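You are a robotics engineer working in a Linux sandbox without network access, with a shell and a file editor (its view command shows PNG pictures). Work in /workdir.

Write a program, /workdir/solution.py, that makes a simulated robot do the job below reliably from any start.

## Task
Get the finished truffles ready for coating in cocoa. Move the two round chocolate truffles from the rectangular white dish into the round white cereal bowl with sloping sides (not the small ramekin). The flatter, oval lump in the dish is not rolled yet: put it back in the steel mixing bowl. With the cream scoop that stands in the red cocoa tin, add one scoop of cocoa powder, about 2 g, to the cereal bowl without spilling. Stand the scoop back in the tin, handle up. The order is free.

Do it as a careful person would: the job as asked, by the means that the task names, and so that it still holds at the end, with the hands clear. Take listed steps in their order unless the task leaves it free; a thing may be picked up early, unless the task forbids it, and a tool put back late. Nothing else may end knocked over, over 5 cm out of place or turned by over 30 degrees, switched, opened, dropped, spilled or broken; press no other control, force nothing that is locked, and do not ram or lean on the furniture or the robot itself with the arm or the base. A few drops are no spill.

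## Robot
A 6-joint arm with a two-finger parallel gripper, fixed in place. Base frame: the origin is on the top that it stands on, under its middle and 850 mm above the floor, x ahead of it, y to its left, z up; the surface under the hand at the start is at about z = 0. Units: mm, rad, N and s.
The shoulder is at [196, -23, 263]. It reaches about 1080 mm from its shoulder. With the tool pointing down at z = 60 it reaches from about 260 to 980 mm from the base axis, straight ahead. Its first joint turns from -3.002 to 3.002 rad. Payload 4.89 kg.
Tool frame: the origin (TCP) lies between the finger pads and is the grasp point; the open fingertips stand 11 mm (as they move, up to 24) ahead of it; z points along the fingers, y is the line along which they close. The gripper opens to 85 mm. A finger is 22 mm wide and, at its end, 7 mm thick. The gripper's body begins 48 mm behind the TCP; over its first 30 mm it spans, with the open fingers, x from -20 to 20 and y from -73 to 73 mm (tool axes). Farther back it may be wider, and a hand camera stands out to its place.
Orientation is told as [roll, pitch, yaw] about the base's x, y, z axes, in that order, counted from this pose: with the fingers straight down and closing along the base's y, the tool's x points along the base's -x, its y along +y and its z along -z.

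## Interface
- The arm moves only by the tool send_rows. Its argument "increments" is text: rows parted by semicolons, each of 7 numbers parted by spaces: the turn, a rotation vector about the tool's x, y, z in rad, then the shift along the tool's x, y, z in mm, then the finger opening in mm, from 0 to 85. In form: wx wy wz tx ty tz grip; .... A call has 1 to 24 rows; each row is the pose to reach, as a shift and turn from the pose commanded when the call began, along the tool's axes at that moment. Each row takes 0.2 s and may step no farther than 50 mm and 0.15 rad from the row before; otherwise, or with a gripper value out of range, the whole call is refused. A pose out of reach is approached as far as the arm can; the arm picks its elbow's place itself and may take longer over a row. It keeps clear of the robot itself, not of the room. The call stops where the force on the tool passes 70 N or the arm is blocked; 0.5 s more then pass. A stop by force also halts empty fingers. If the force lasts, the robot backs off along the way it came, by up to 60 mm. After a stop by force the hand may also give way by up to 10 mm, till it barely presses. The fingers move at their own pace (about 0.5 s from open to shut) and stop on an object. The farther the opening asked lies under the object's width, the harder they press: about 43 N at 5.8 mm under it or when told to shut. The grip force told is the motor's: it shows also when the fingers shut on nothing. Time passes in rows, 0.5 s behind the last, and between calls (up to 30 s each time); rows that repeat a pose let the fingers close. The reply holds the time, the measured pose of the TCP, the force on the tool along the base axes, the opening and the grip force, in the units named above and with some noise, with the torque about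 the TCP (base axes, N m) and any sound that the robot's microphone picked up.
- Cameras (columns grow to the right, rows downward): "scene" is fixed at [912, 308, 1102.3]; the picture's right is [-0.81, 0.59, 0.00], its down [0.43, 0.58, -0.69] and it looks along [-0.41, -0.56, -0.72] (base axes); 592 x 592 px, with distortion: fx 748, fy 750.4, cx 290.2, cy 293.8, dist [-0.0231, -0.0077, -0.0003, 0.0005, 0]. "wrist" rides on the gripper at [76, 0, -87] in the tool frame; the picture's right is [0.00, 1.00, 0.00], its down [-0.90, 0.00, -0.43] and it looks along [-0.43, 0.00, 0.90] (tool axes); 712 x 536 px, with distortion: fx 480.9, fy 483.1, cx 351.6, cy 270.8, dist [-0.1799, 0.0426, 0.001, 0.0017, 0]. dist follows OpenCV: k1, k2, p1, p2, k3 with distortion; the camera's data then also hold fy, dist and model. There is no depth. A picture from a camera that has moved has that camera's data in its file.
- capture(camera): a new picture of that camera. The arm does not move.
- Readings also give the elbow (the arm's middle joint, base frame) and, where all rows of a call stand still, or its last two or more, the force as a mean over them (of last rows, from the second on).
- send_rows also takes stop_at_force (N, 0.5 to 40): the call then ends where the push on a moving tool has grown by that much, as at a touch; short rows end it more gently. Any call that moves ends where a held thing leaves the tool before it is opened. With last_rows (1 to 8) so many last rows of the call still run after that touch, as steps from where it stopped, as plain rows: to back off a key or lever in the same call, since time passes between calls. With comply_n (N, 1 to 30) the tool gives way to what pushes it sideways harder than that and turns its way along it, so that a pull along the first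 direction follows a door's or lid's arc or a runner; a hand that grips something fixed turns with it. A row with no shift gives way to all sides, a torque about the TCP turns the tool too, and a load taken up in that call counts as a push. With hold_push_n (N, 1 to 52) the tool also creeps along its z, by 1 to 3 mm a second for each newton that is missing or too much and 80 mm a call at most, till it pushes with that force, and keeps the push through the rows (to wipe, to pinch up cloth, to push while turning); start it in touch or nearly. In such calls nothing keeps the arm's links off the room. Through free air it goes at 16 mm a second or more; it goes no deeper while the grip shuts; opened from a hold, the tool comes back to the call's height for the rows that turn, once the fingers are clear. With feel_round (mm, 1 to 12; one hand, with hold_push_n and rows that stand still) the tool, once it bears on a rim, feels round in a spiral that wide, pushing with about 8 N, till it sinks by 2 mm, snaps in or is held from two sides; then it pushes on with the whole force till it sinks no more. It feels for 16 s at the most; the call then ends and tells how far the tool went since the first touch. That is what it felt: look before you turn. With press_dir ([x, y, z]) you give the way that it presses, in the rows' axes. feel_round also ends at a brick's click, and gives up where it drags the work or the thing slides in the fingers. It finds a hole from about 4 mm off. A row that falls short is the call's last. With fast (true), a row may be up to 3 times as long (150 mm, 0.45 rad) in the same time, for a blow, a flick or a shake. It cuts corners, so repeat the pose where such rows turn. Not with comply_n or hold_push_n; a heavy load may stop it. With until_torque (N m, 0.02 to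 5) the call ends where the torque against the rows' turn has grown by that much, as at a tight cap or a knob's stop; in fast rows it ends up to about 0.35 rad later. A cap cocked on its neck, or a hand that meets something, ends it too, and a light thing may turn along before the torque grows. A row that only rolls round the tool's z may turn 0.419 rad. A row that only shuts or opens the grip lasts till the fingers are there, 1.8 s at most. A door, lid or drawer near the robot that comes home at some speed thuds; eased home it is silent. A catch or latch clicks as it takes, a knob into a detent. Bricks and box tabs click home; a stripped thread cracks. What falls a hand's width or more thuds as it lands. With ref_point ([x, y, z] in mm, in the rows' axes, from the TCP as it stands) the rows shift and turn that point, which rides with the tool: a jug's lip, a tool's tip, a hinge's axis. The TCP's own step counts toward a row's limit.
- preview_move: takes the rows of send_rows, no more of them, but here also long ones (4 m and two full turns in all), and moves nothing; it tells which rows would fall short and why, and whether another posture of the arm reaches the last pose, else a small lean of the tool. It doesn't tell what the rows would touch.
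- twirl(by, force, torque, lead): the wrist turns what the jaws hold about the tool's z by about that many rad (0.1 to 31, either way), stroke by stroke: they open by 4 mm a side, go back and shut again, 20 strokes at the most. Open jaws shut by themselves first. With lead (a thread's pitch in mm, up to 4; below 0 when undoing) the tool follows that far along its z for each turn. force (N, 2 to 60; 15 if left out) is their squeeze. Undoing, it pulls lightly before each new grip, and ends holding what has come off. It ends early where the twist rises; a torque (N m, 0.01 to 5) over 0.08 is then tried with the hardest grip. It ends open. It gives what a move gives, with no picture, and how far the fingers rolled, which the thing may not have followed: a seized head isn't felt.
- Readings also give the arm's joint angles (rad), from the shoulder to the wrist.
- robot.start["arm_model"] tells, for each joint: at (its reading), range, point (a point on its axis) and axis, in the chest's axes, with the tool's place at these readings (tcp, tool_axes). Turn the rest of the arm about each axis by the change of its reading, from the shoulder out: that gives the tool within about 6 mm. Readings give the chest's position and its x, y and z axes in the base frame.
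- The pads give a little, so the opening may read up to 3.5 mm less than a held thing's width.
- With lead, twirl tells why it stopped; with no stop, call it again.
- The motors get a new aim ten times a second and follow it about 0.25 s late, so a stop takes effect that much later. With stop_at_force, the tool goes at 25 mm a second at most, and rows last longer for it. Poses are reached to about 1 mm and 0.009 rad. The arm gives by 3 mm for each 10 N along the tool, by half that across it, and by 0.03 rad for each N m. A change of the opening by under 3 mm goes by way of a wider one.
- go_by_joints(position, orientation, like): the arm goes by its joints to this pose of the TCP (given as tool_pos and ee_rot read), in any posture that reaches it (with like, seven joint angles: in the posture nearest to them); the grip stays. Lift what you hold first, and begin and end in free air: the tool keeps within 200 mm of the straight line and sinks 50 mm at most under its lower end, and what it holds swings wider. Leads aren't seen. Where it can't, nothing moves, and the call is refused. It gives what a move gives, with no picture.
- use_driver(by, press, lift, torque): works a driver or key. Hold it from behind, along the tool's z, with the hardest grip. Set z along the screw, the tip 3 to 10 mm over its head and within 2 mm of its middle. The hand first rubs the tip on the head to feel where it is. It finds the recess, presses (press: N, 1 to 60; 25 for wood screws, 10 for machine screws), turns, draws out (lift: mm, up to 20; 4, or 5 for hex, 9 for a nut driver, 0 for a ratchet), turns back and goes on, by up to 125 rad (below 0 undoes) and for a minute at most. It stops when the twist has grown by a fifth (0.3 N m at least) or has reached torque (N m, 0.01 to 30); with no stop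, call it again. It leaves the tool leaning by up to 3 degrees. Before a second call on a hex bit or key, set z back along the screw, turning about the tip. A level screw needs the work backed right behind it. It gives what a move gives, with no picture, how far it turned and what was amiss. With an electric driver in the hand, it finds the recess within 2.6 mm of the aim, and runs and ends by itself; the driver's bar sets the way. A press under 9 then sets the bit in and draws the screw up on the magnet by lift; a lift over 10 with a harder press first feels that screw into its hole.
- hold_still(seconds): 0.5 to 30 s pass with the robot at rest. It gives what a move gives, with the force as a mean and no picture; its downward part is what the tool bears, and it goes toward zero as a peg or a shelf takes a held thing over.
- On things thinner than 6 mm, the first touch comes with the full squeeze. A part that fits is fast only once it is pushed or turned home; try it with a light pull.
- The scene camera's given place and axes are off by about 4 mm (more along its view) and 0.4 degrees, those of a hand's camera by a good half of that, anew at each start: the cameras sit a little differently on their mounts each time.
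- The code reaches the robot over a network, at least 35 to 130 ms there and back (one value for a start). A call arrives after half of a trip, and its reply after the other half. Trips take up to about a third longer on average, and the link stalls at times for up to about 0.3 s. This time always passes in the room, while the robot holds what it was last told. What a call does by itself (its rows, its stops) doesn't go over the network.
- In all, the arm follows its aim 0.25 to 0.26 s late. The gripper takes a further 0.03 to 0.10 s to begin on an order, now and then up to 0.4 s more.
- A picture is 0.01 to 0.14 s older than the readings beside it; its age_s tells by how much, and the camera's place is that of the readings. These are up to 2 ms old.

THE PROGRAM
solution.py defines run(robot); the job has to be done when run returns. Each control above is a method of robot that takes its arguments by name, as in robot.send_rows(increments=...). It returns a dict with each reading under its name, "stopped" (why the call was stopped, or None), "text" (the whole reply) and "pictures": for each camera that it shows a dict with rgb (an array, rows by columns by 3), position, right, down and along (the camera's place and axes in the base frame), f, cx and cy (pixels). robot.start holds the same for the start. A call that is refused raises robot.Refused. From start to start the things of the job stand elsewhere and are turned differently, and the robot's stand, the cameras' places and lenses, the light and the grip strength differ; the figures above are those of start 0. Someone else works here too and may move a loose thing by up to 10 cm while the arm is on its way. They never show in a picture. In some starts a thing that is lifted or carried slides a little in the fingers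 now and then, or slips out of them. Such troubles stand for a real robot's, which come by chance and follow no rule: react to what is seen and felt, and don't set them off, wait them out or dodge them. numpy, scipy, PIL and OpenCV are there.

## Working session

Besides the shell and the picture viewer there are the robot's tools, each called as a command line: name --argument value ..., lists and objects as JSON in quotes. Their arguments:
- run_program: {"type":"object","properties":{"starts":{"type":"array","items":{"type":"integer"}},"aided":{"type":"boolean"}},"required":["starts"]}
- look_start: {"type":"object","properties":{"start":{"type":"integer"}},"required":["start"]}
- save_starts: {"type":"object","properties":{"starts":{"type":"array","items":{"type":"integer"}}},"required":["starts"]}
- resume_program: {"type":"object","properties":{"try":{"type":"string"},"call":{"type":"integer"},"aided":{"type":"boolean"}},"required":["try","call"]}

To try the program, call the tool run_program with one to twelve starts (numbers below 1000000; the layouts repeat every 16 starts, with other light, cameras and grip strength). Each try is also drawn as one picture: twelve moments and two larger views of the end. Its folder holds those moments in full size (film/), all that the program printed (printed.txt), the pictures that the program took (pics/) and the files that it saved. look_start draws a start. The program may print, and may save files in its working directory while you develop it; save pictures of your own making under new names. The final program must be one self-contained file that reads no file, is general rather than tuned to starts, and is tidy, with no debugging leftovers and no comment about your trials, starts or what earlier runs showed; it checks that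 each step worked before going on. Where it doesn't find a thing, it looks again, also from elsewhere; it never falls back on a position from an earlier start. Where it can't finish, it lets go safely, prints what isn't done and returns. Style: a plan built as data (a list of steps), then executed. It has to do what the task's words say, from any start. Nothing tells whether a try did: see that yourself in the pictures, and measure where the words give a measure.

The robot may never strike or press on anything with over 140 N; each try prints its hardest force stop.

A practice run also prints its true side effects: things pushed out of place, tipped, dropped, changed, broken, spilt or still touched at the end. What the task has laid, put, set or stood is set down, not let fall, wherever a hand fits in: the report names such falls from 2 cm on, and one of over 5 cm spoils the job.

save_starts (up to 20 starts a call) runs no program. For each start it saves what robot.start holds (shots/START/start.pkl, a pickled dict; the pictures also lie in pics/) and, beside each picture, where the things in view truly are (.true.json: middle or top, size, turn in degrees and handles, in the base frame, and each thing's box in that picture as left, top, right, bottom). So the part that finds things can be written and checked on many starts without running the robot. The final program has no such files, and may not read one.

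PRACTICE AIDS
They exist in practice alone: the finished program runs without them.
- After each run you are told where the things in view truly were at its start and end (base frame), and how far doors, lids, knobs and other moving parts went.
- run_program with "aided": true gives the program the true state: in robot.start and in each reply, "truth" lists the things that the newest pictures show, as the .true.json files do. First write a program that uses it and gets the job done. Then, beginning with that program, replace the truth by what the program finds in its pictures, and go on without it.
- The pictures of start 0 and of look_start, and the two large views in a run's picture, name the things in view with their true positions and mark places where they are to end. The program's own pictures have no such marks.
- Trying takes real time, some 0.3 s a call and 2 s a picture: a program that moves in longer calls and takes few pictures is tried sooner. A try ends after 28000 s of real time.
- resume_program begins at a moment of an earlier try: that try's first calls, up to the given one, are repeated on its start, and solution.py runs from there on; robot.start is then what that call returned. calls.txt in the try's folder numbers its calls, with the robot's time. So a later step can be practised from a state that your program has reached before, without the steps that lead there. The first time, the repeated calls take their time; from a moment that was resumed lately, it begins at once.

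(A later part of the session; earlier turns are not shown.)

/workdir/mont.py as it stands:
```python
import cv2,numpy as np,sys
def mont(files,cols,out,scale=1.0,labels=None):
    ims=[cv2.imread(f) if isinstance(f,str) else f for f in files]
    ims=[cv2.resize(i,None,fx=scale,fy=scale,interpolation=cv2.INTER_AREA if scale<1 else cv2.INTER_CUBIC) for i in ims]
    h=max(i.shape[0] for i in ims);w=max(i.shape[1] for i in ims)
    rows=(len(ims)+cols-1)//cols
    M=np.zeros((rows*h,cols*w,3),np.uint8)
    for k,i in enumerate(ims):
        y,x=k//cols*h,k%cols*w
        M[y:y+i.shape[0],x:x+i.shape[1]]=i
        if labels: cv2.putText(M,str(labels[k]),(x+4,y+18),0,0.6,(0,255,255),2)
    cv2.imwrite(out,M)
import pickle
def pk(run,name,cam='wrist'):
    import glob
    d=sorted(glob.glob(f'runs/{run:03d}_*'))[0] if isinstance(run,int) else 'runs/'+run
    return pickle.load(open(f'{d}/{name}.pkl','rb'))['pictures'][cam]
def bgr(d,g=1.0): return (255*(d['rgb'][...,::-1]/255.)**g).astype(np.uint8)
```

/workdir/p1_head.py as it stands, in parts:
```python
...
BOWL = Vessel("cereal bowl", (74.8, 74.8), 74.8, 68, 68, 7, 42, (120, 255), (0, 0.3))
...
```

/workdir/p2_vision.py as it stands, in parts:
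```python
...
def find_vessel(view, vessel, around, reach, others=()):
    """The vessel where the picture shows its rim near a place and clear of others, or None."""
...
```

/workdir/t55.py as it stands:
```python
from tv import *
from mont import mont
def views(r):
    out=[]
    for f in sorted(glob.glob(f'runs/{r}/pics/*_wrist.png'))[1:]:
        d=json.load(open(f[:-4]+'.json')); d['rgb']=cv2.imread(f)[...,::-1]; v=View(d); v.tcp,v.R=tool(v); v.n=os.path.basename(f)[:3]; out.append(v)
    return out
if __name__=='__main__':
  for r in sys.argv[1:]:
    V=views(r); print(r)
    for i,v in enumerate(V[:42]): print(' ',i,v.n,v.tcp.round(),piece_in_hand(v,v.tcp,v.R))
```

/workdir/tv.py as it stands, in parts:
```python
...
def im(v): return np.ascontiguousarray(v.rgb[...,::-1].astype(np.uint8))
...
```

View /workdir/v/bowls052.png

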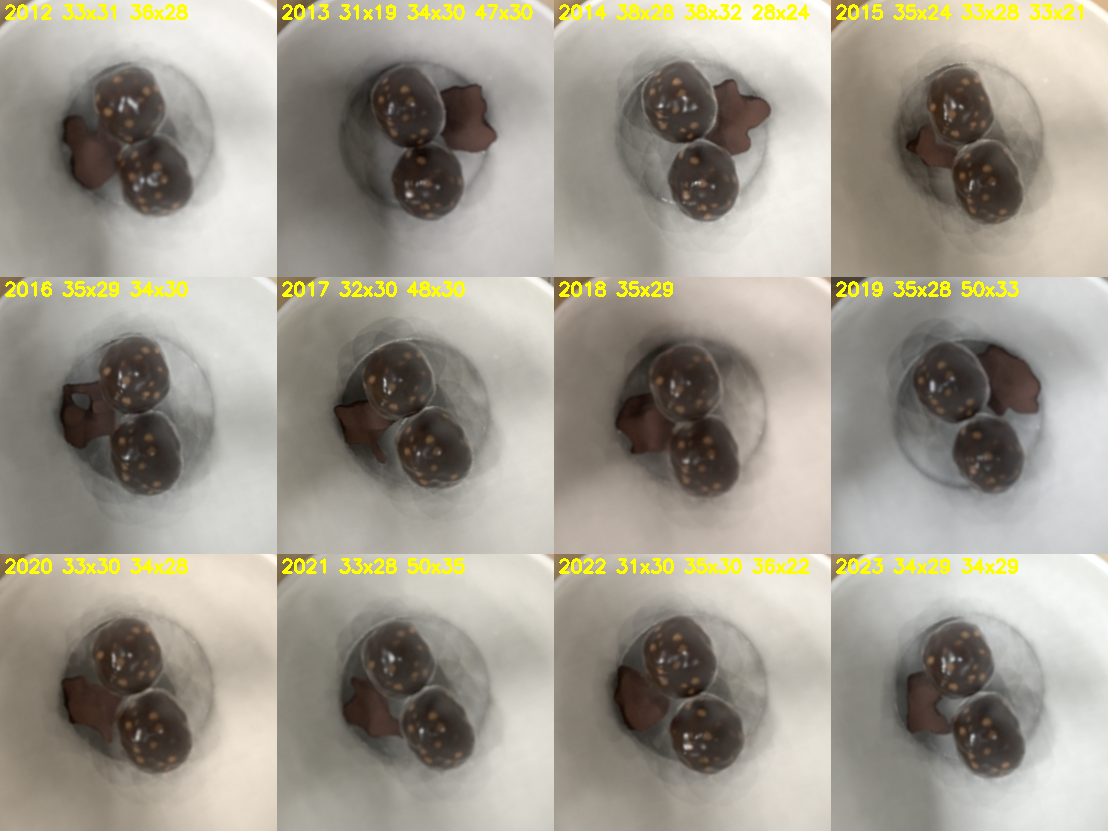

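View /workdir/v/miss2013.png

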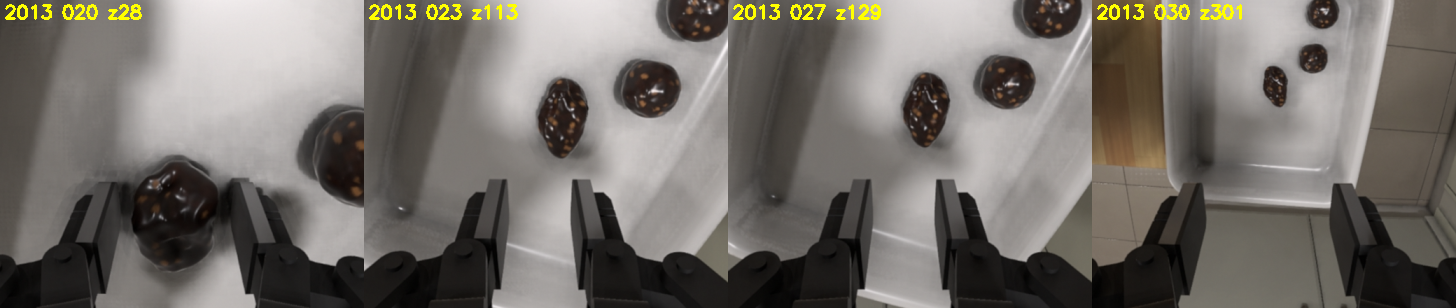

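View /workdir/runs/052_start2018/film.png

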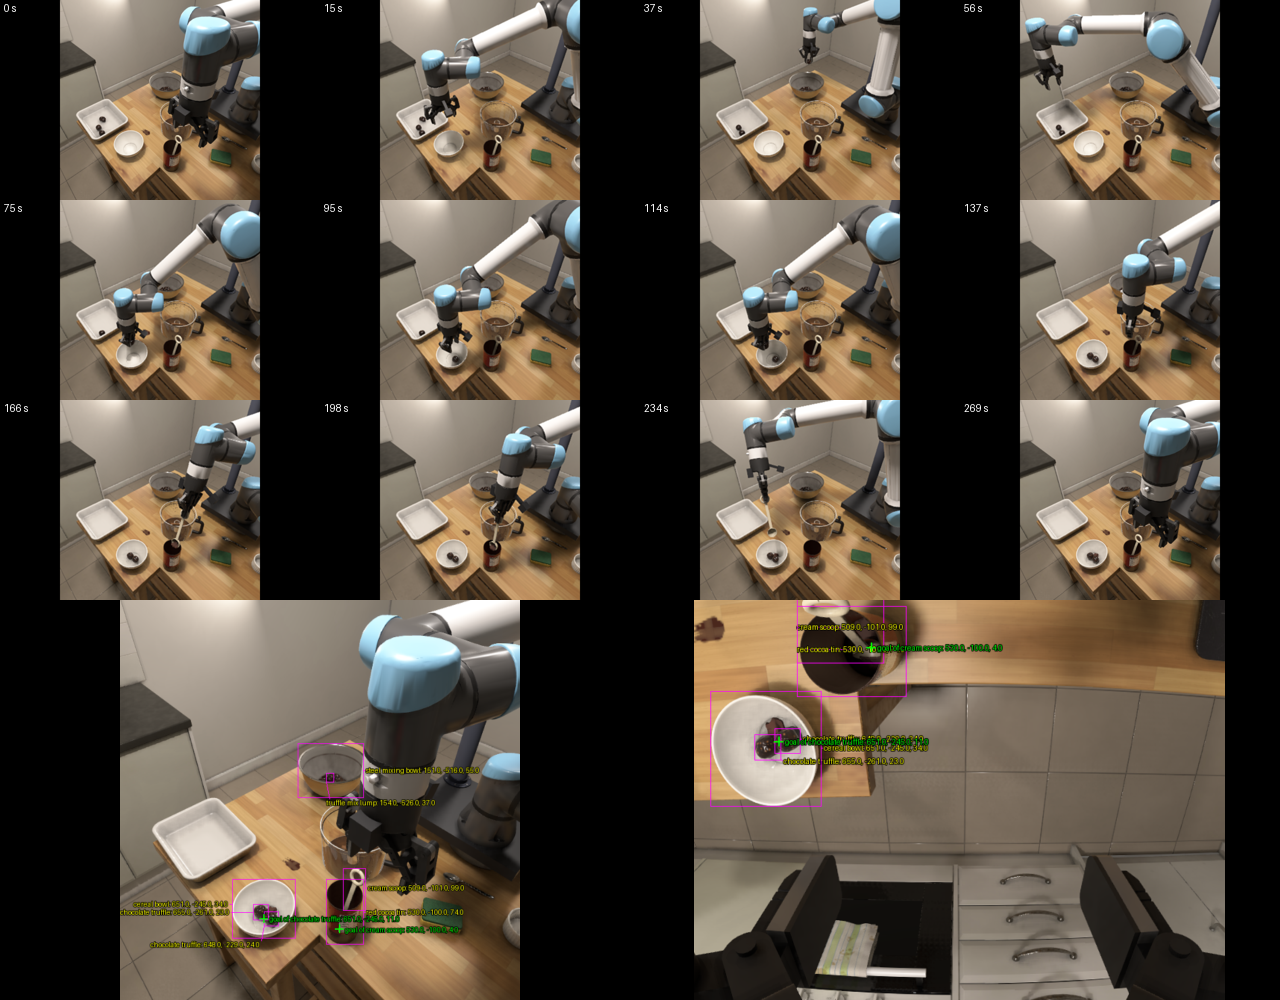

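```bash
cd /workdir && sed -n 40,56p runs/052_start2018/calls.txt; cat > t60.py <<'E'
from t55 import *
V=views('052_start2018'); o=[];lab=[]
for v in V:
    if 42<=int(v.n)<=60:
        b=find_vessel(v,BOWL,v.tcp[:2],140)
        print(v.n,v.tcp.round(1),None if b is None else b.xy.round(1))
        o.append(im(v).copy()); lab.append(f'{v.n} z{v.tcp[2]:.0f}')
mont(o,4,'v/a.png',0.5,lab)
E
python3 t60.py; cp v/a.png v/move2018.png
```

```text
40 64.8 s capture
41 66.2 s send_rows
42 68.4 s send_rows
43 68.4 s capture
44 70.8 s send_rows
45 70.9 s capture
46 72.3 s send_rows
47 72.4 s capture
48 74.9 s send_rows
49 76.0 s send_rows
50 77.8 s send_rows
51 77.8 s capture
52 79.2 s send_rows
53 79.3 s capture
54 80.9 s send_rows
55 81.0 s capture
56 82.5 s send_rows
042 [ 637.3 -548.9  302.6] None
044 [ 685.6 -538.6  133.6] None
048 [ 685.8 -539.2   64.1] None
050 [ 685.5 -537.4   31.4] None
054 [ 685.6 -536.7  114.7] None
056 [ 639.4 -334.5  128. ] [ 630.7 -302.2]
058 [ 625.  -286.2  125.5] [ 630.5 -302.2]
```

View /workdir/v/move2018.png

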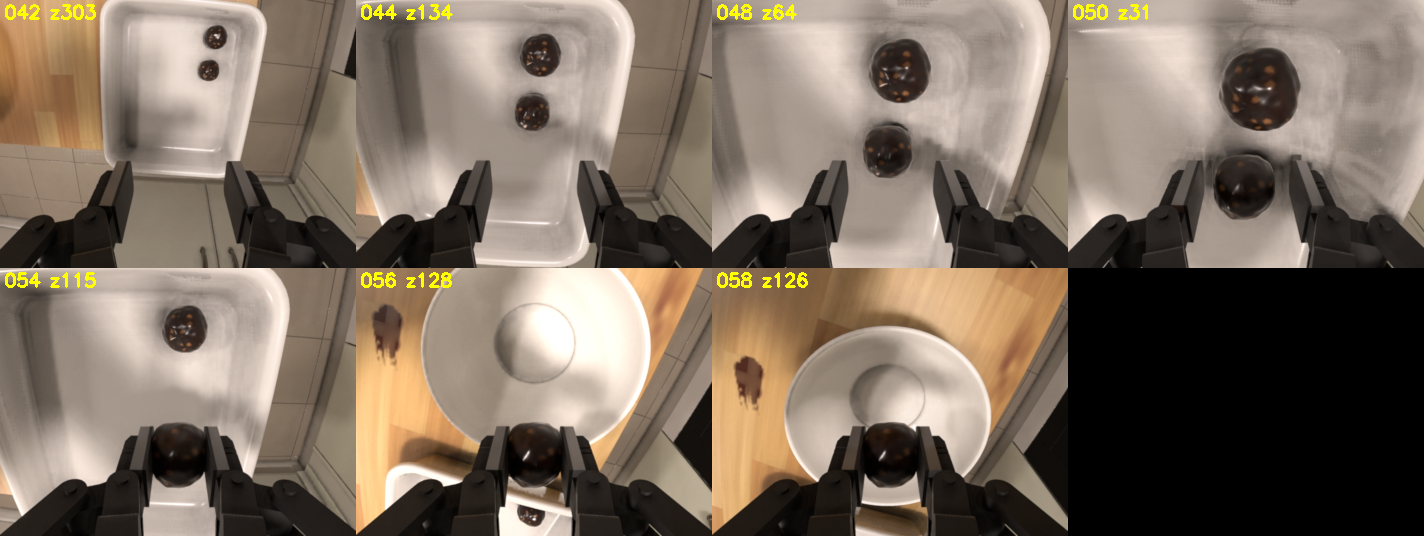

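```bash
cd /workdir && sed -i 's/42<=int(v.n)<=60/58<=int(v.n)<=78/' t60.py && python3 t60.py; cp v/a.png v/move2018.png
```

```text
058 [ 625.  -286.2  125.5] [ 630.5 -302.2]
063 [ 624.8 -287.9  128.7] [ 653.9 -243.1]
065 [ 642.1 -333.1  125.8] [ 653.6 -242.8]
068 [ 666.3 -273.2  127.4] [ 653.9 -242.9]
070 [ 646.9 -228.1  124.3] [ 654.1 -243. ]
072 [ 647.9 -230.    88.8] [ 653.7 -243.4]
```

View /workdir/v/move2018.png

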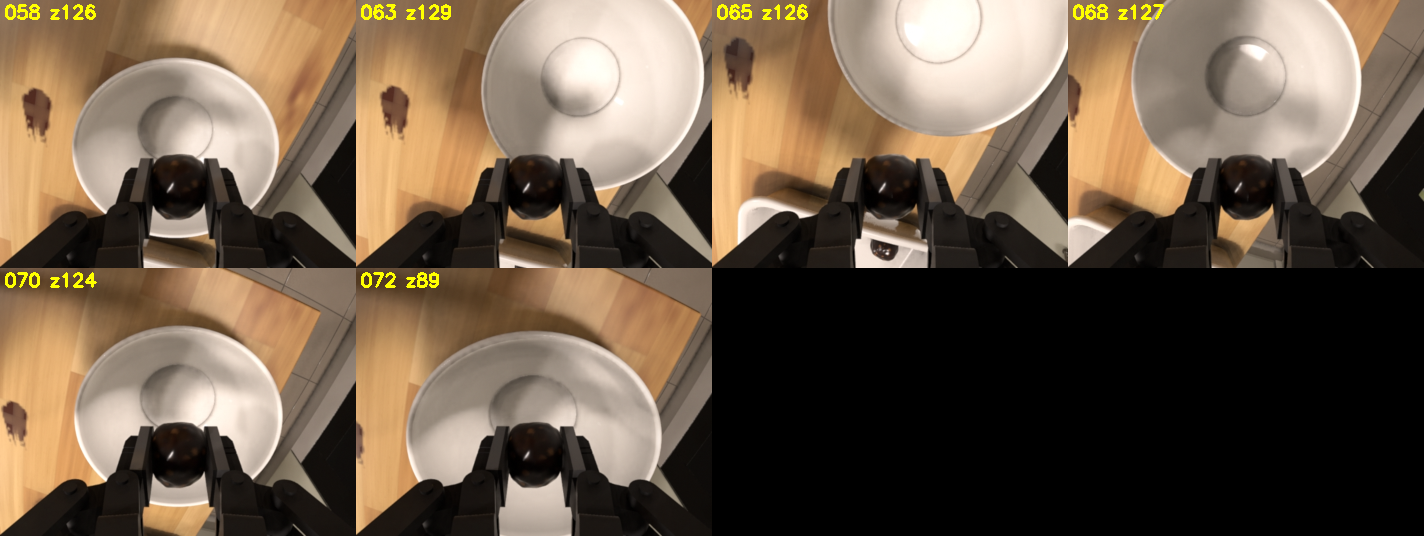

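```bash
cd /workdir && ls runs/052_start2012/film | tail -4; cat > t61.py <<'E'
import glob,cv2,sys
from mont import mont
o=[];lab=[]
for d in sorted(glob.glob('runs/052_start*')):
    f=sorted(glob.glob(d+'/film/*scene*'))[-1] if glob.glob(d+'/film/*scene*') else sorted(glob.glob(d+'/film/*'))[-1]
    im=cv2.imread(f); print(f,im.shape)
    o.append(cv2.resize(im,(592,592))[130:,:480].copy()); lab.append(d[-4:])
mont(o,4,'v/ends052.png',0.85,lab)
E
python3 t61.py; cmp solution.py v/solution_051.py && echo same; python3 -m py_compile solution.py && echo compiles; grep -nE "open\(|import os|pickle|json|truth|imwrite|imread|print\(" solution.py
```

```text
08_161s.png
09_195s.png
10_233s.png
11_271s.png
runs/052_start2012/film/11_271s.png (400, 640, 3)
runs/052_start2013/film/11_282s.png (400, 640, 3)
runs/052_start2014/film/11_223s.png (400, 640, 3)
runs/052_start2015/film/11_241s.png (400, 640, 3)
runs/052_start2016/film/11_219s.png (400, 640, 3)
runs/052_start2017/film/11_232s.png (400, 640, 3)
runs/052_start2018/film/11_269s.png (400, 640, 3)
runs/052_start2019/film/11_237s.png (400, 640, 3)
runs/052_start2020/film/11_241s.png (400, 640, 3)
runs/052_start2021/film/11_217s.png (400, 640, 3)
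runs/052_start2022/film/11_271s.png (400, 640, 3)
runs/052_start2023/film/11_231s.png (400, 640, 3)
same
compiles
866:                    self.lay_in_the_open(in_dish)
873:    def lay_in_the_open(self, pieces):
1139:        print(f"{name}: {trouble}")
1156:    print("Not done: " + "; ".join(undone) if undone else "All done.")
```

View /workdir/v/ends052.png

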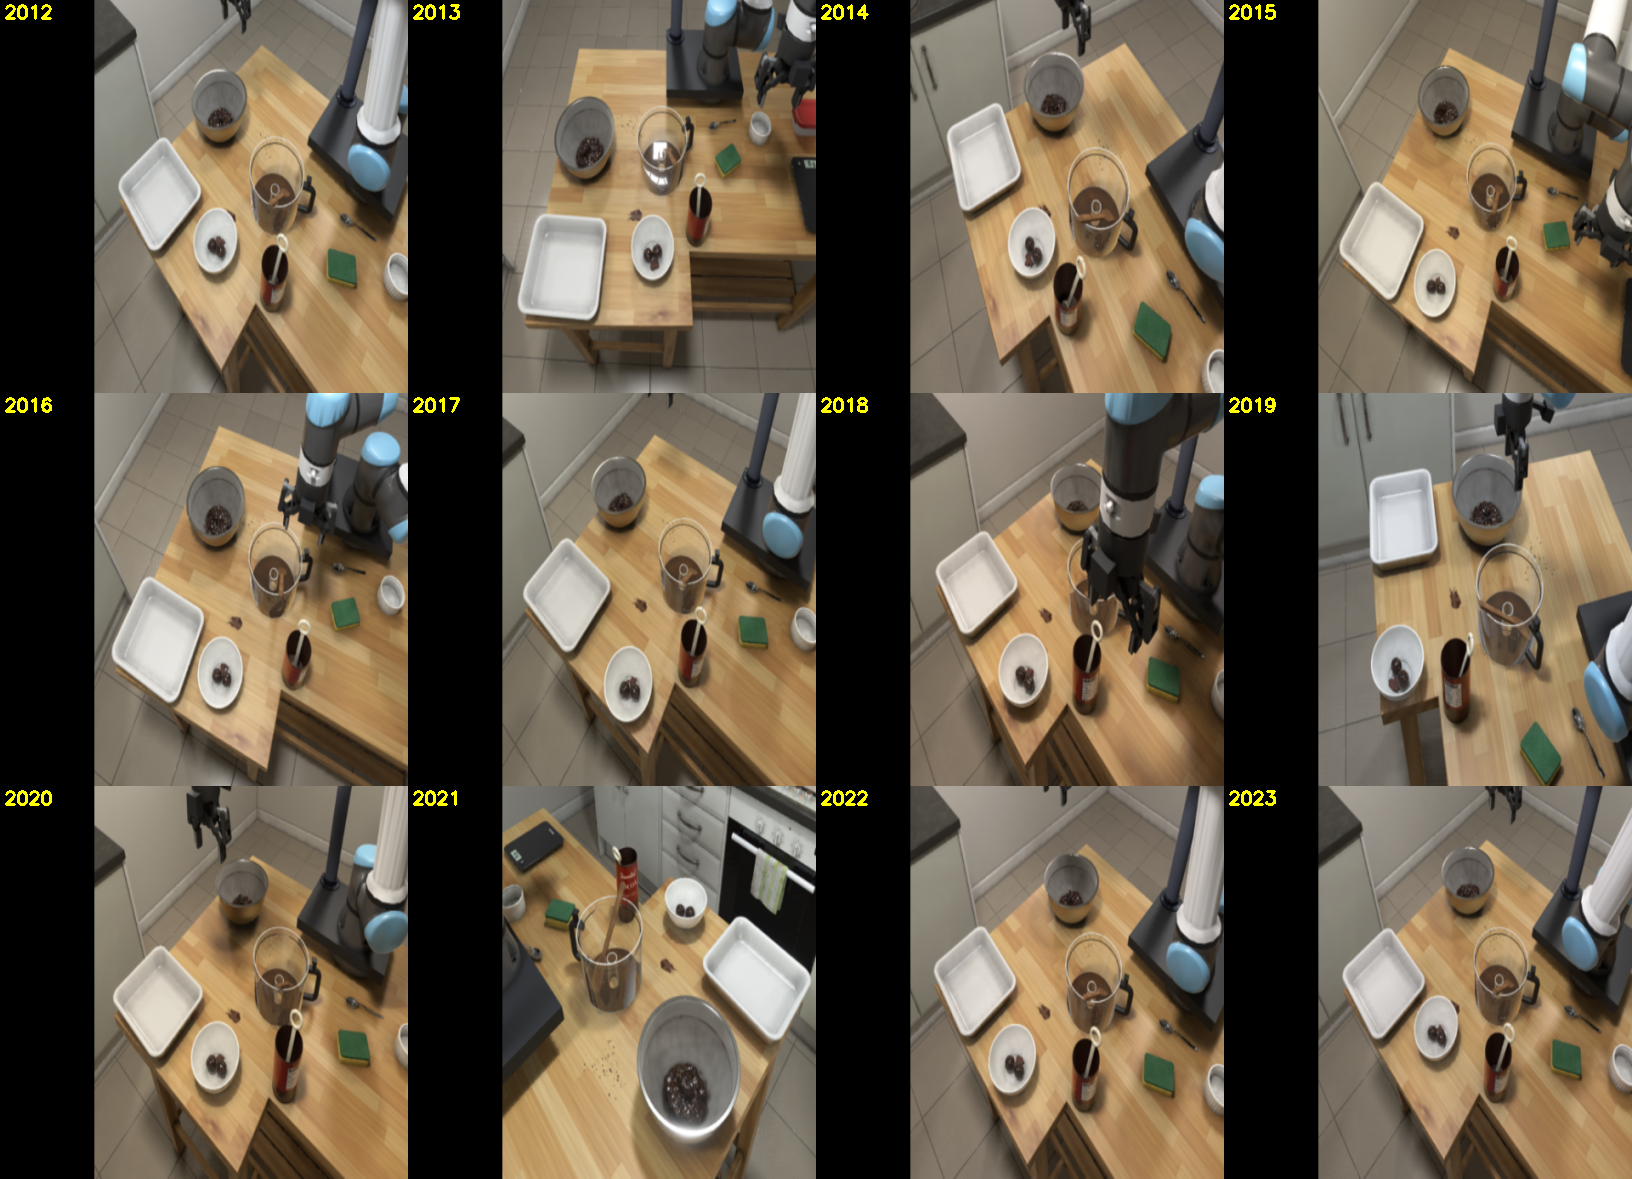

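```bash
cd /workdir && python3 - <<'E'
import glob,cv2
from mont import mont
f=sorted(glob.glob('runs/052_start2021/film/*'))
mont([cv2.imread(x)[:,120:520].copy() for x in (f[0],f[-1])],2,'v/se2021.png',1.6,['start','end'])
E
```

```text
(no output)
```

View /workdir/v/se2021.png

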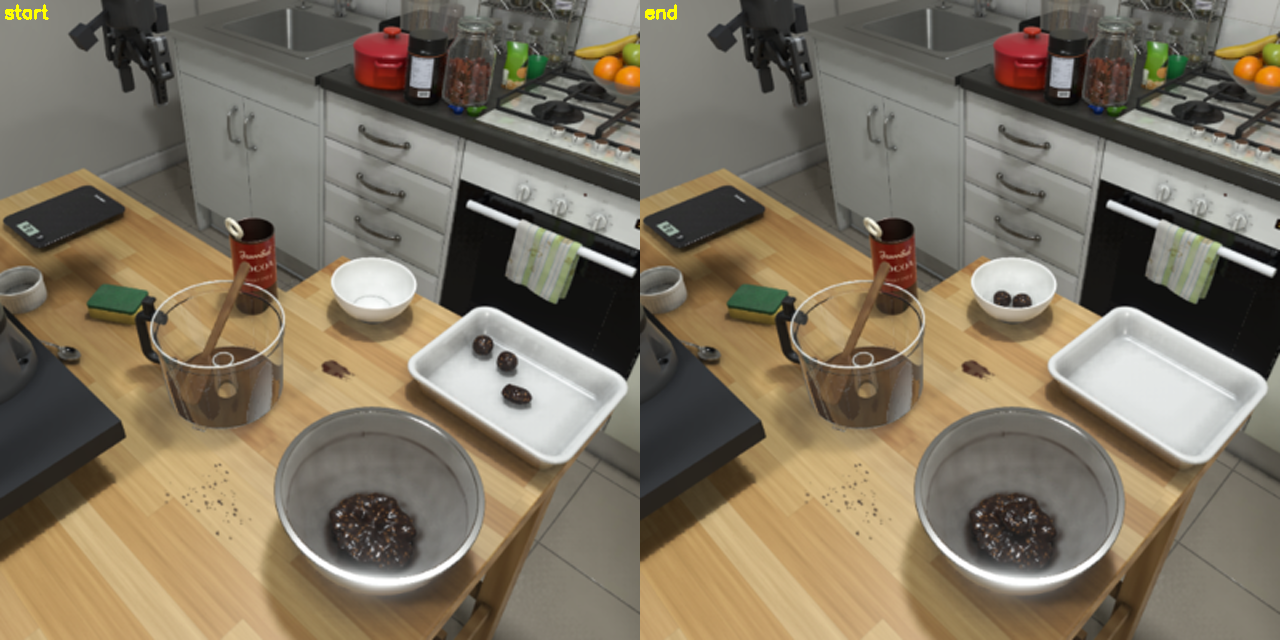

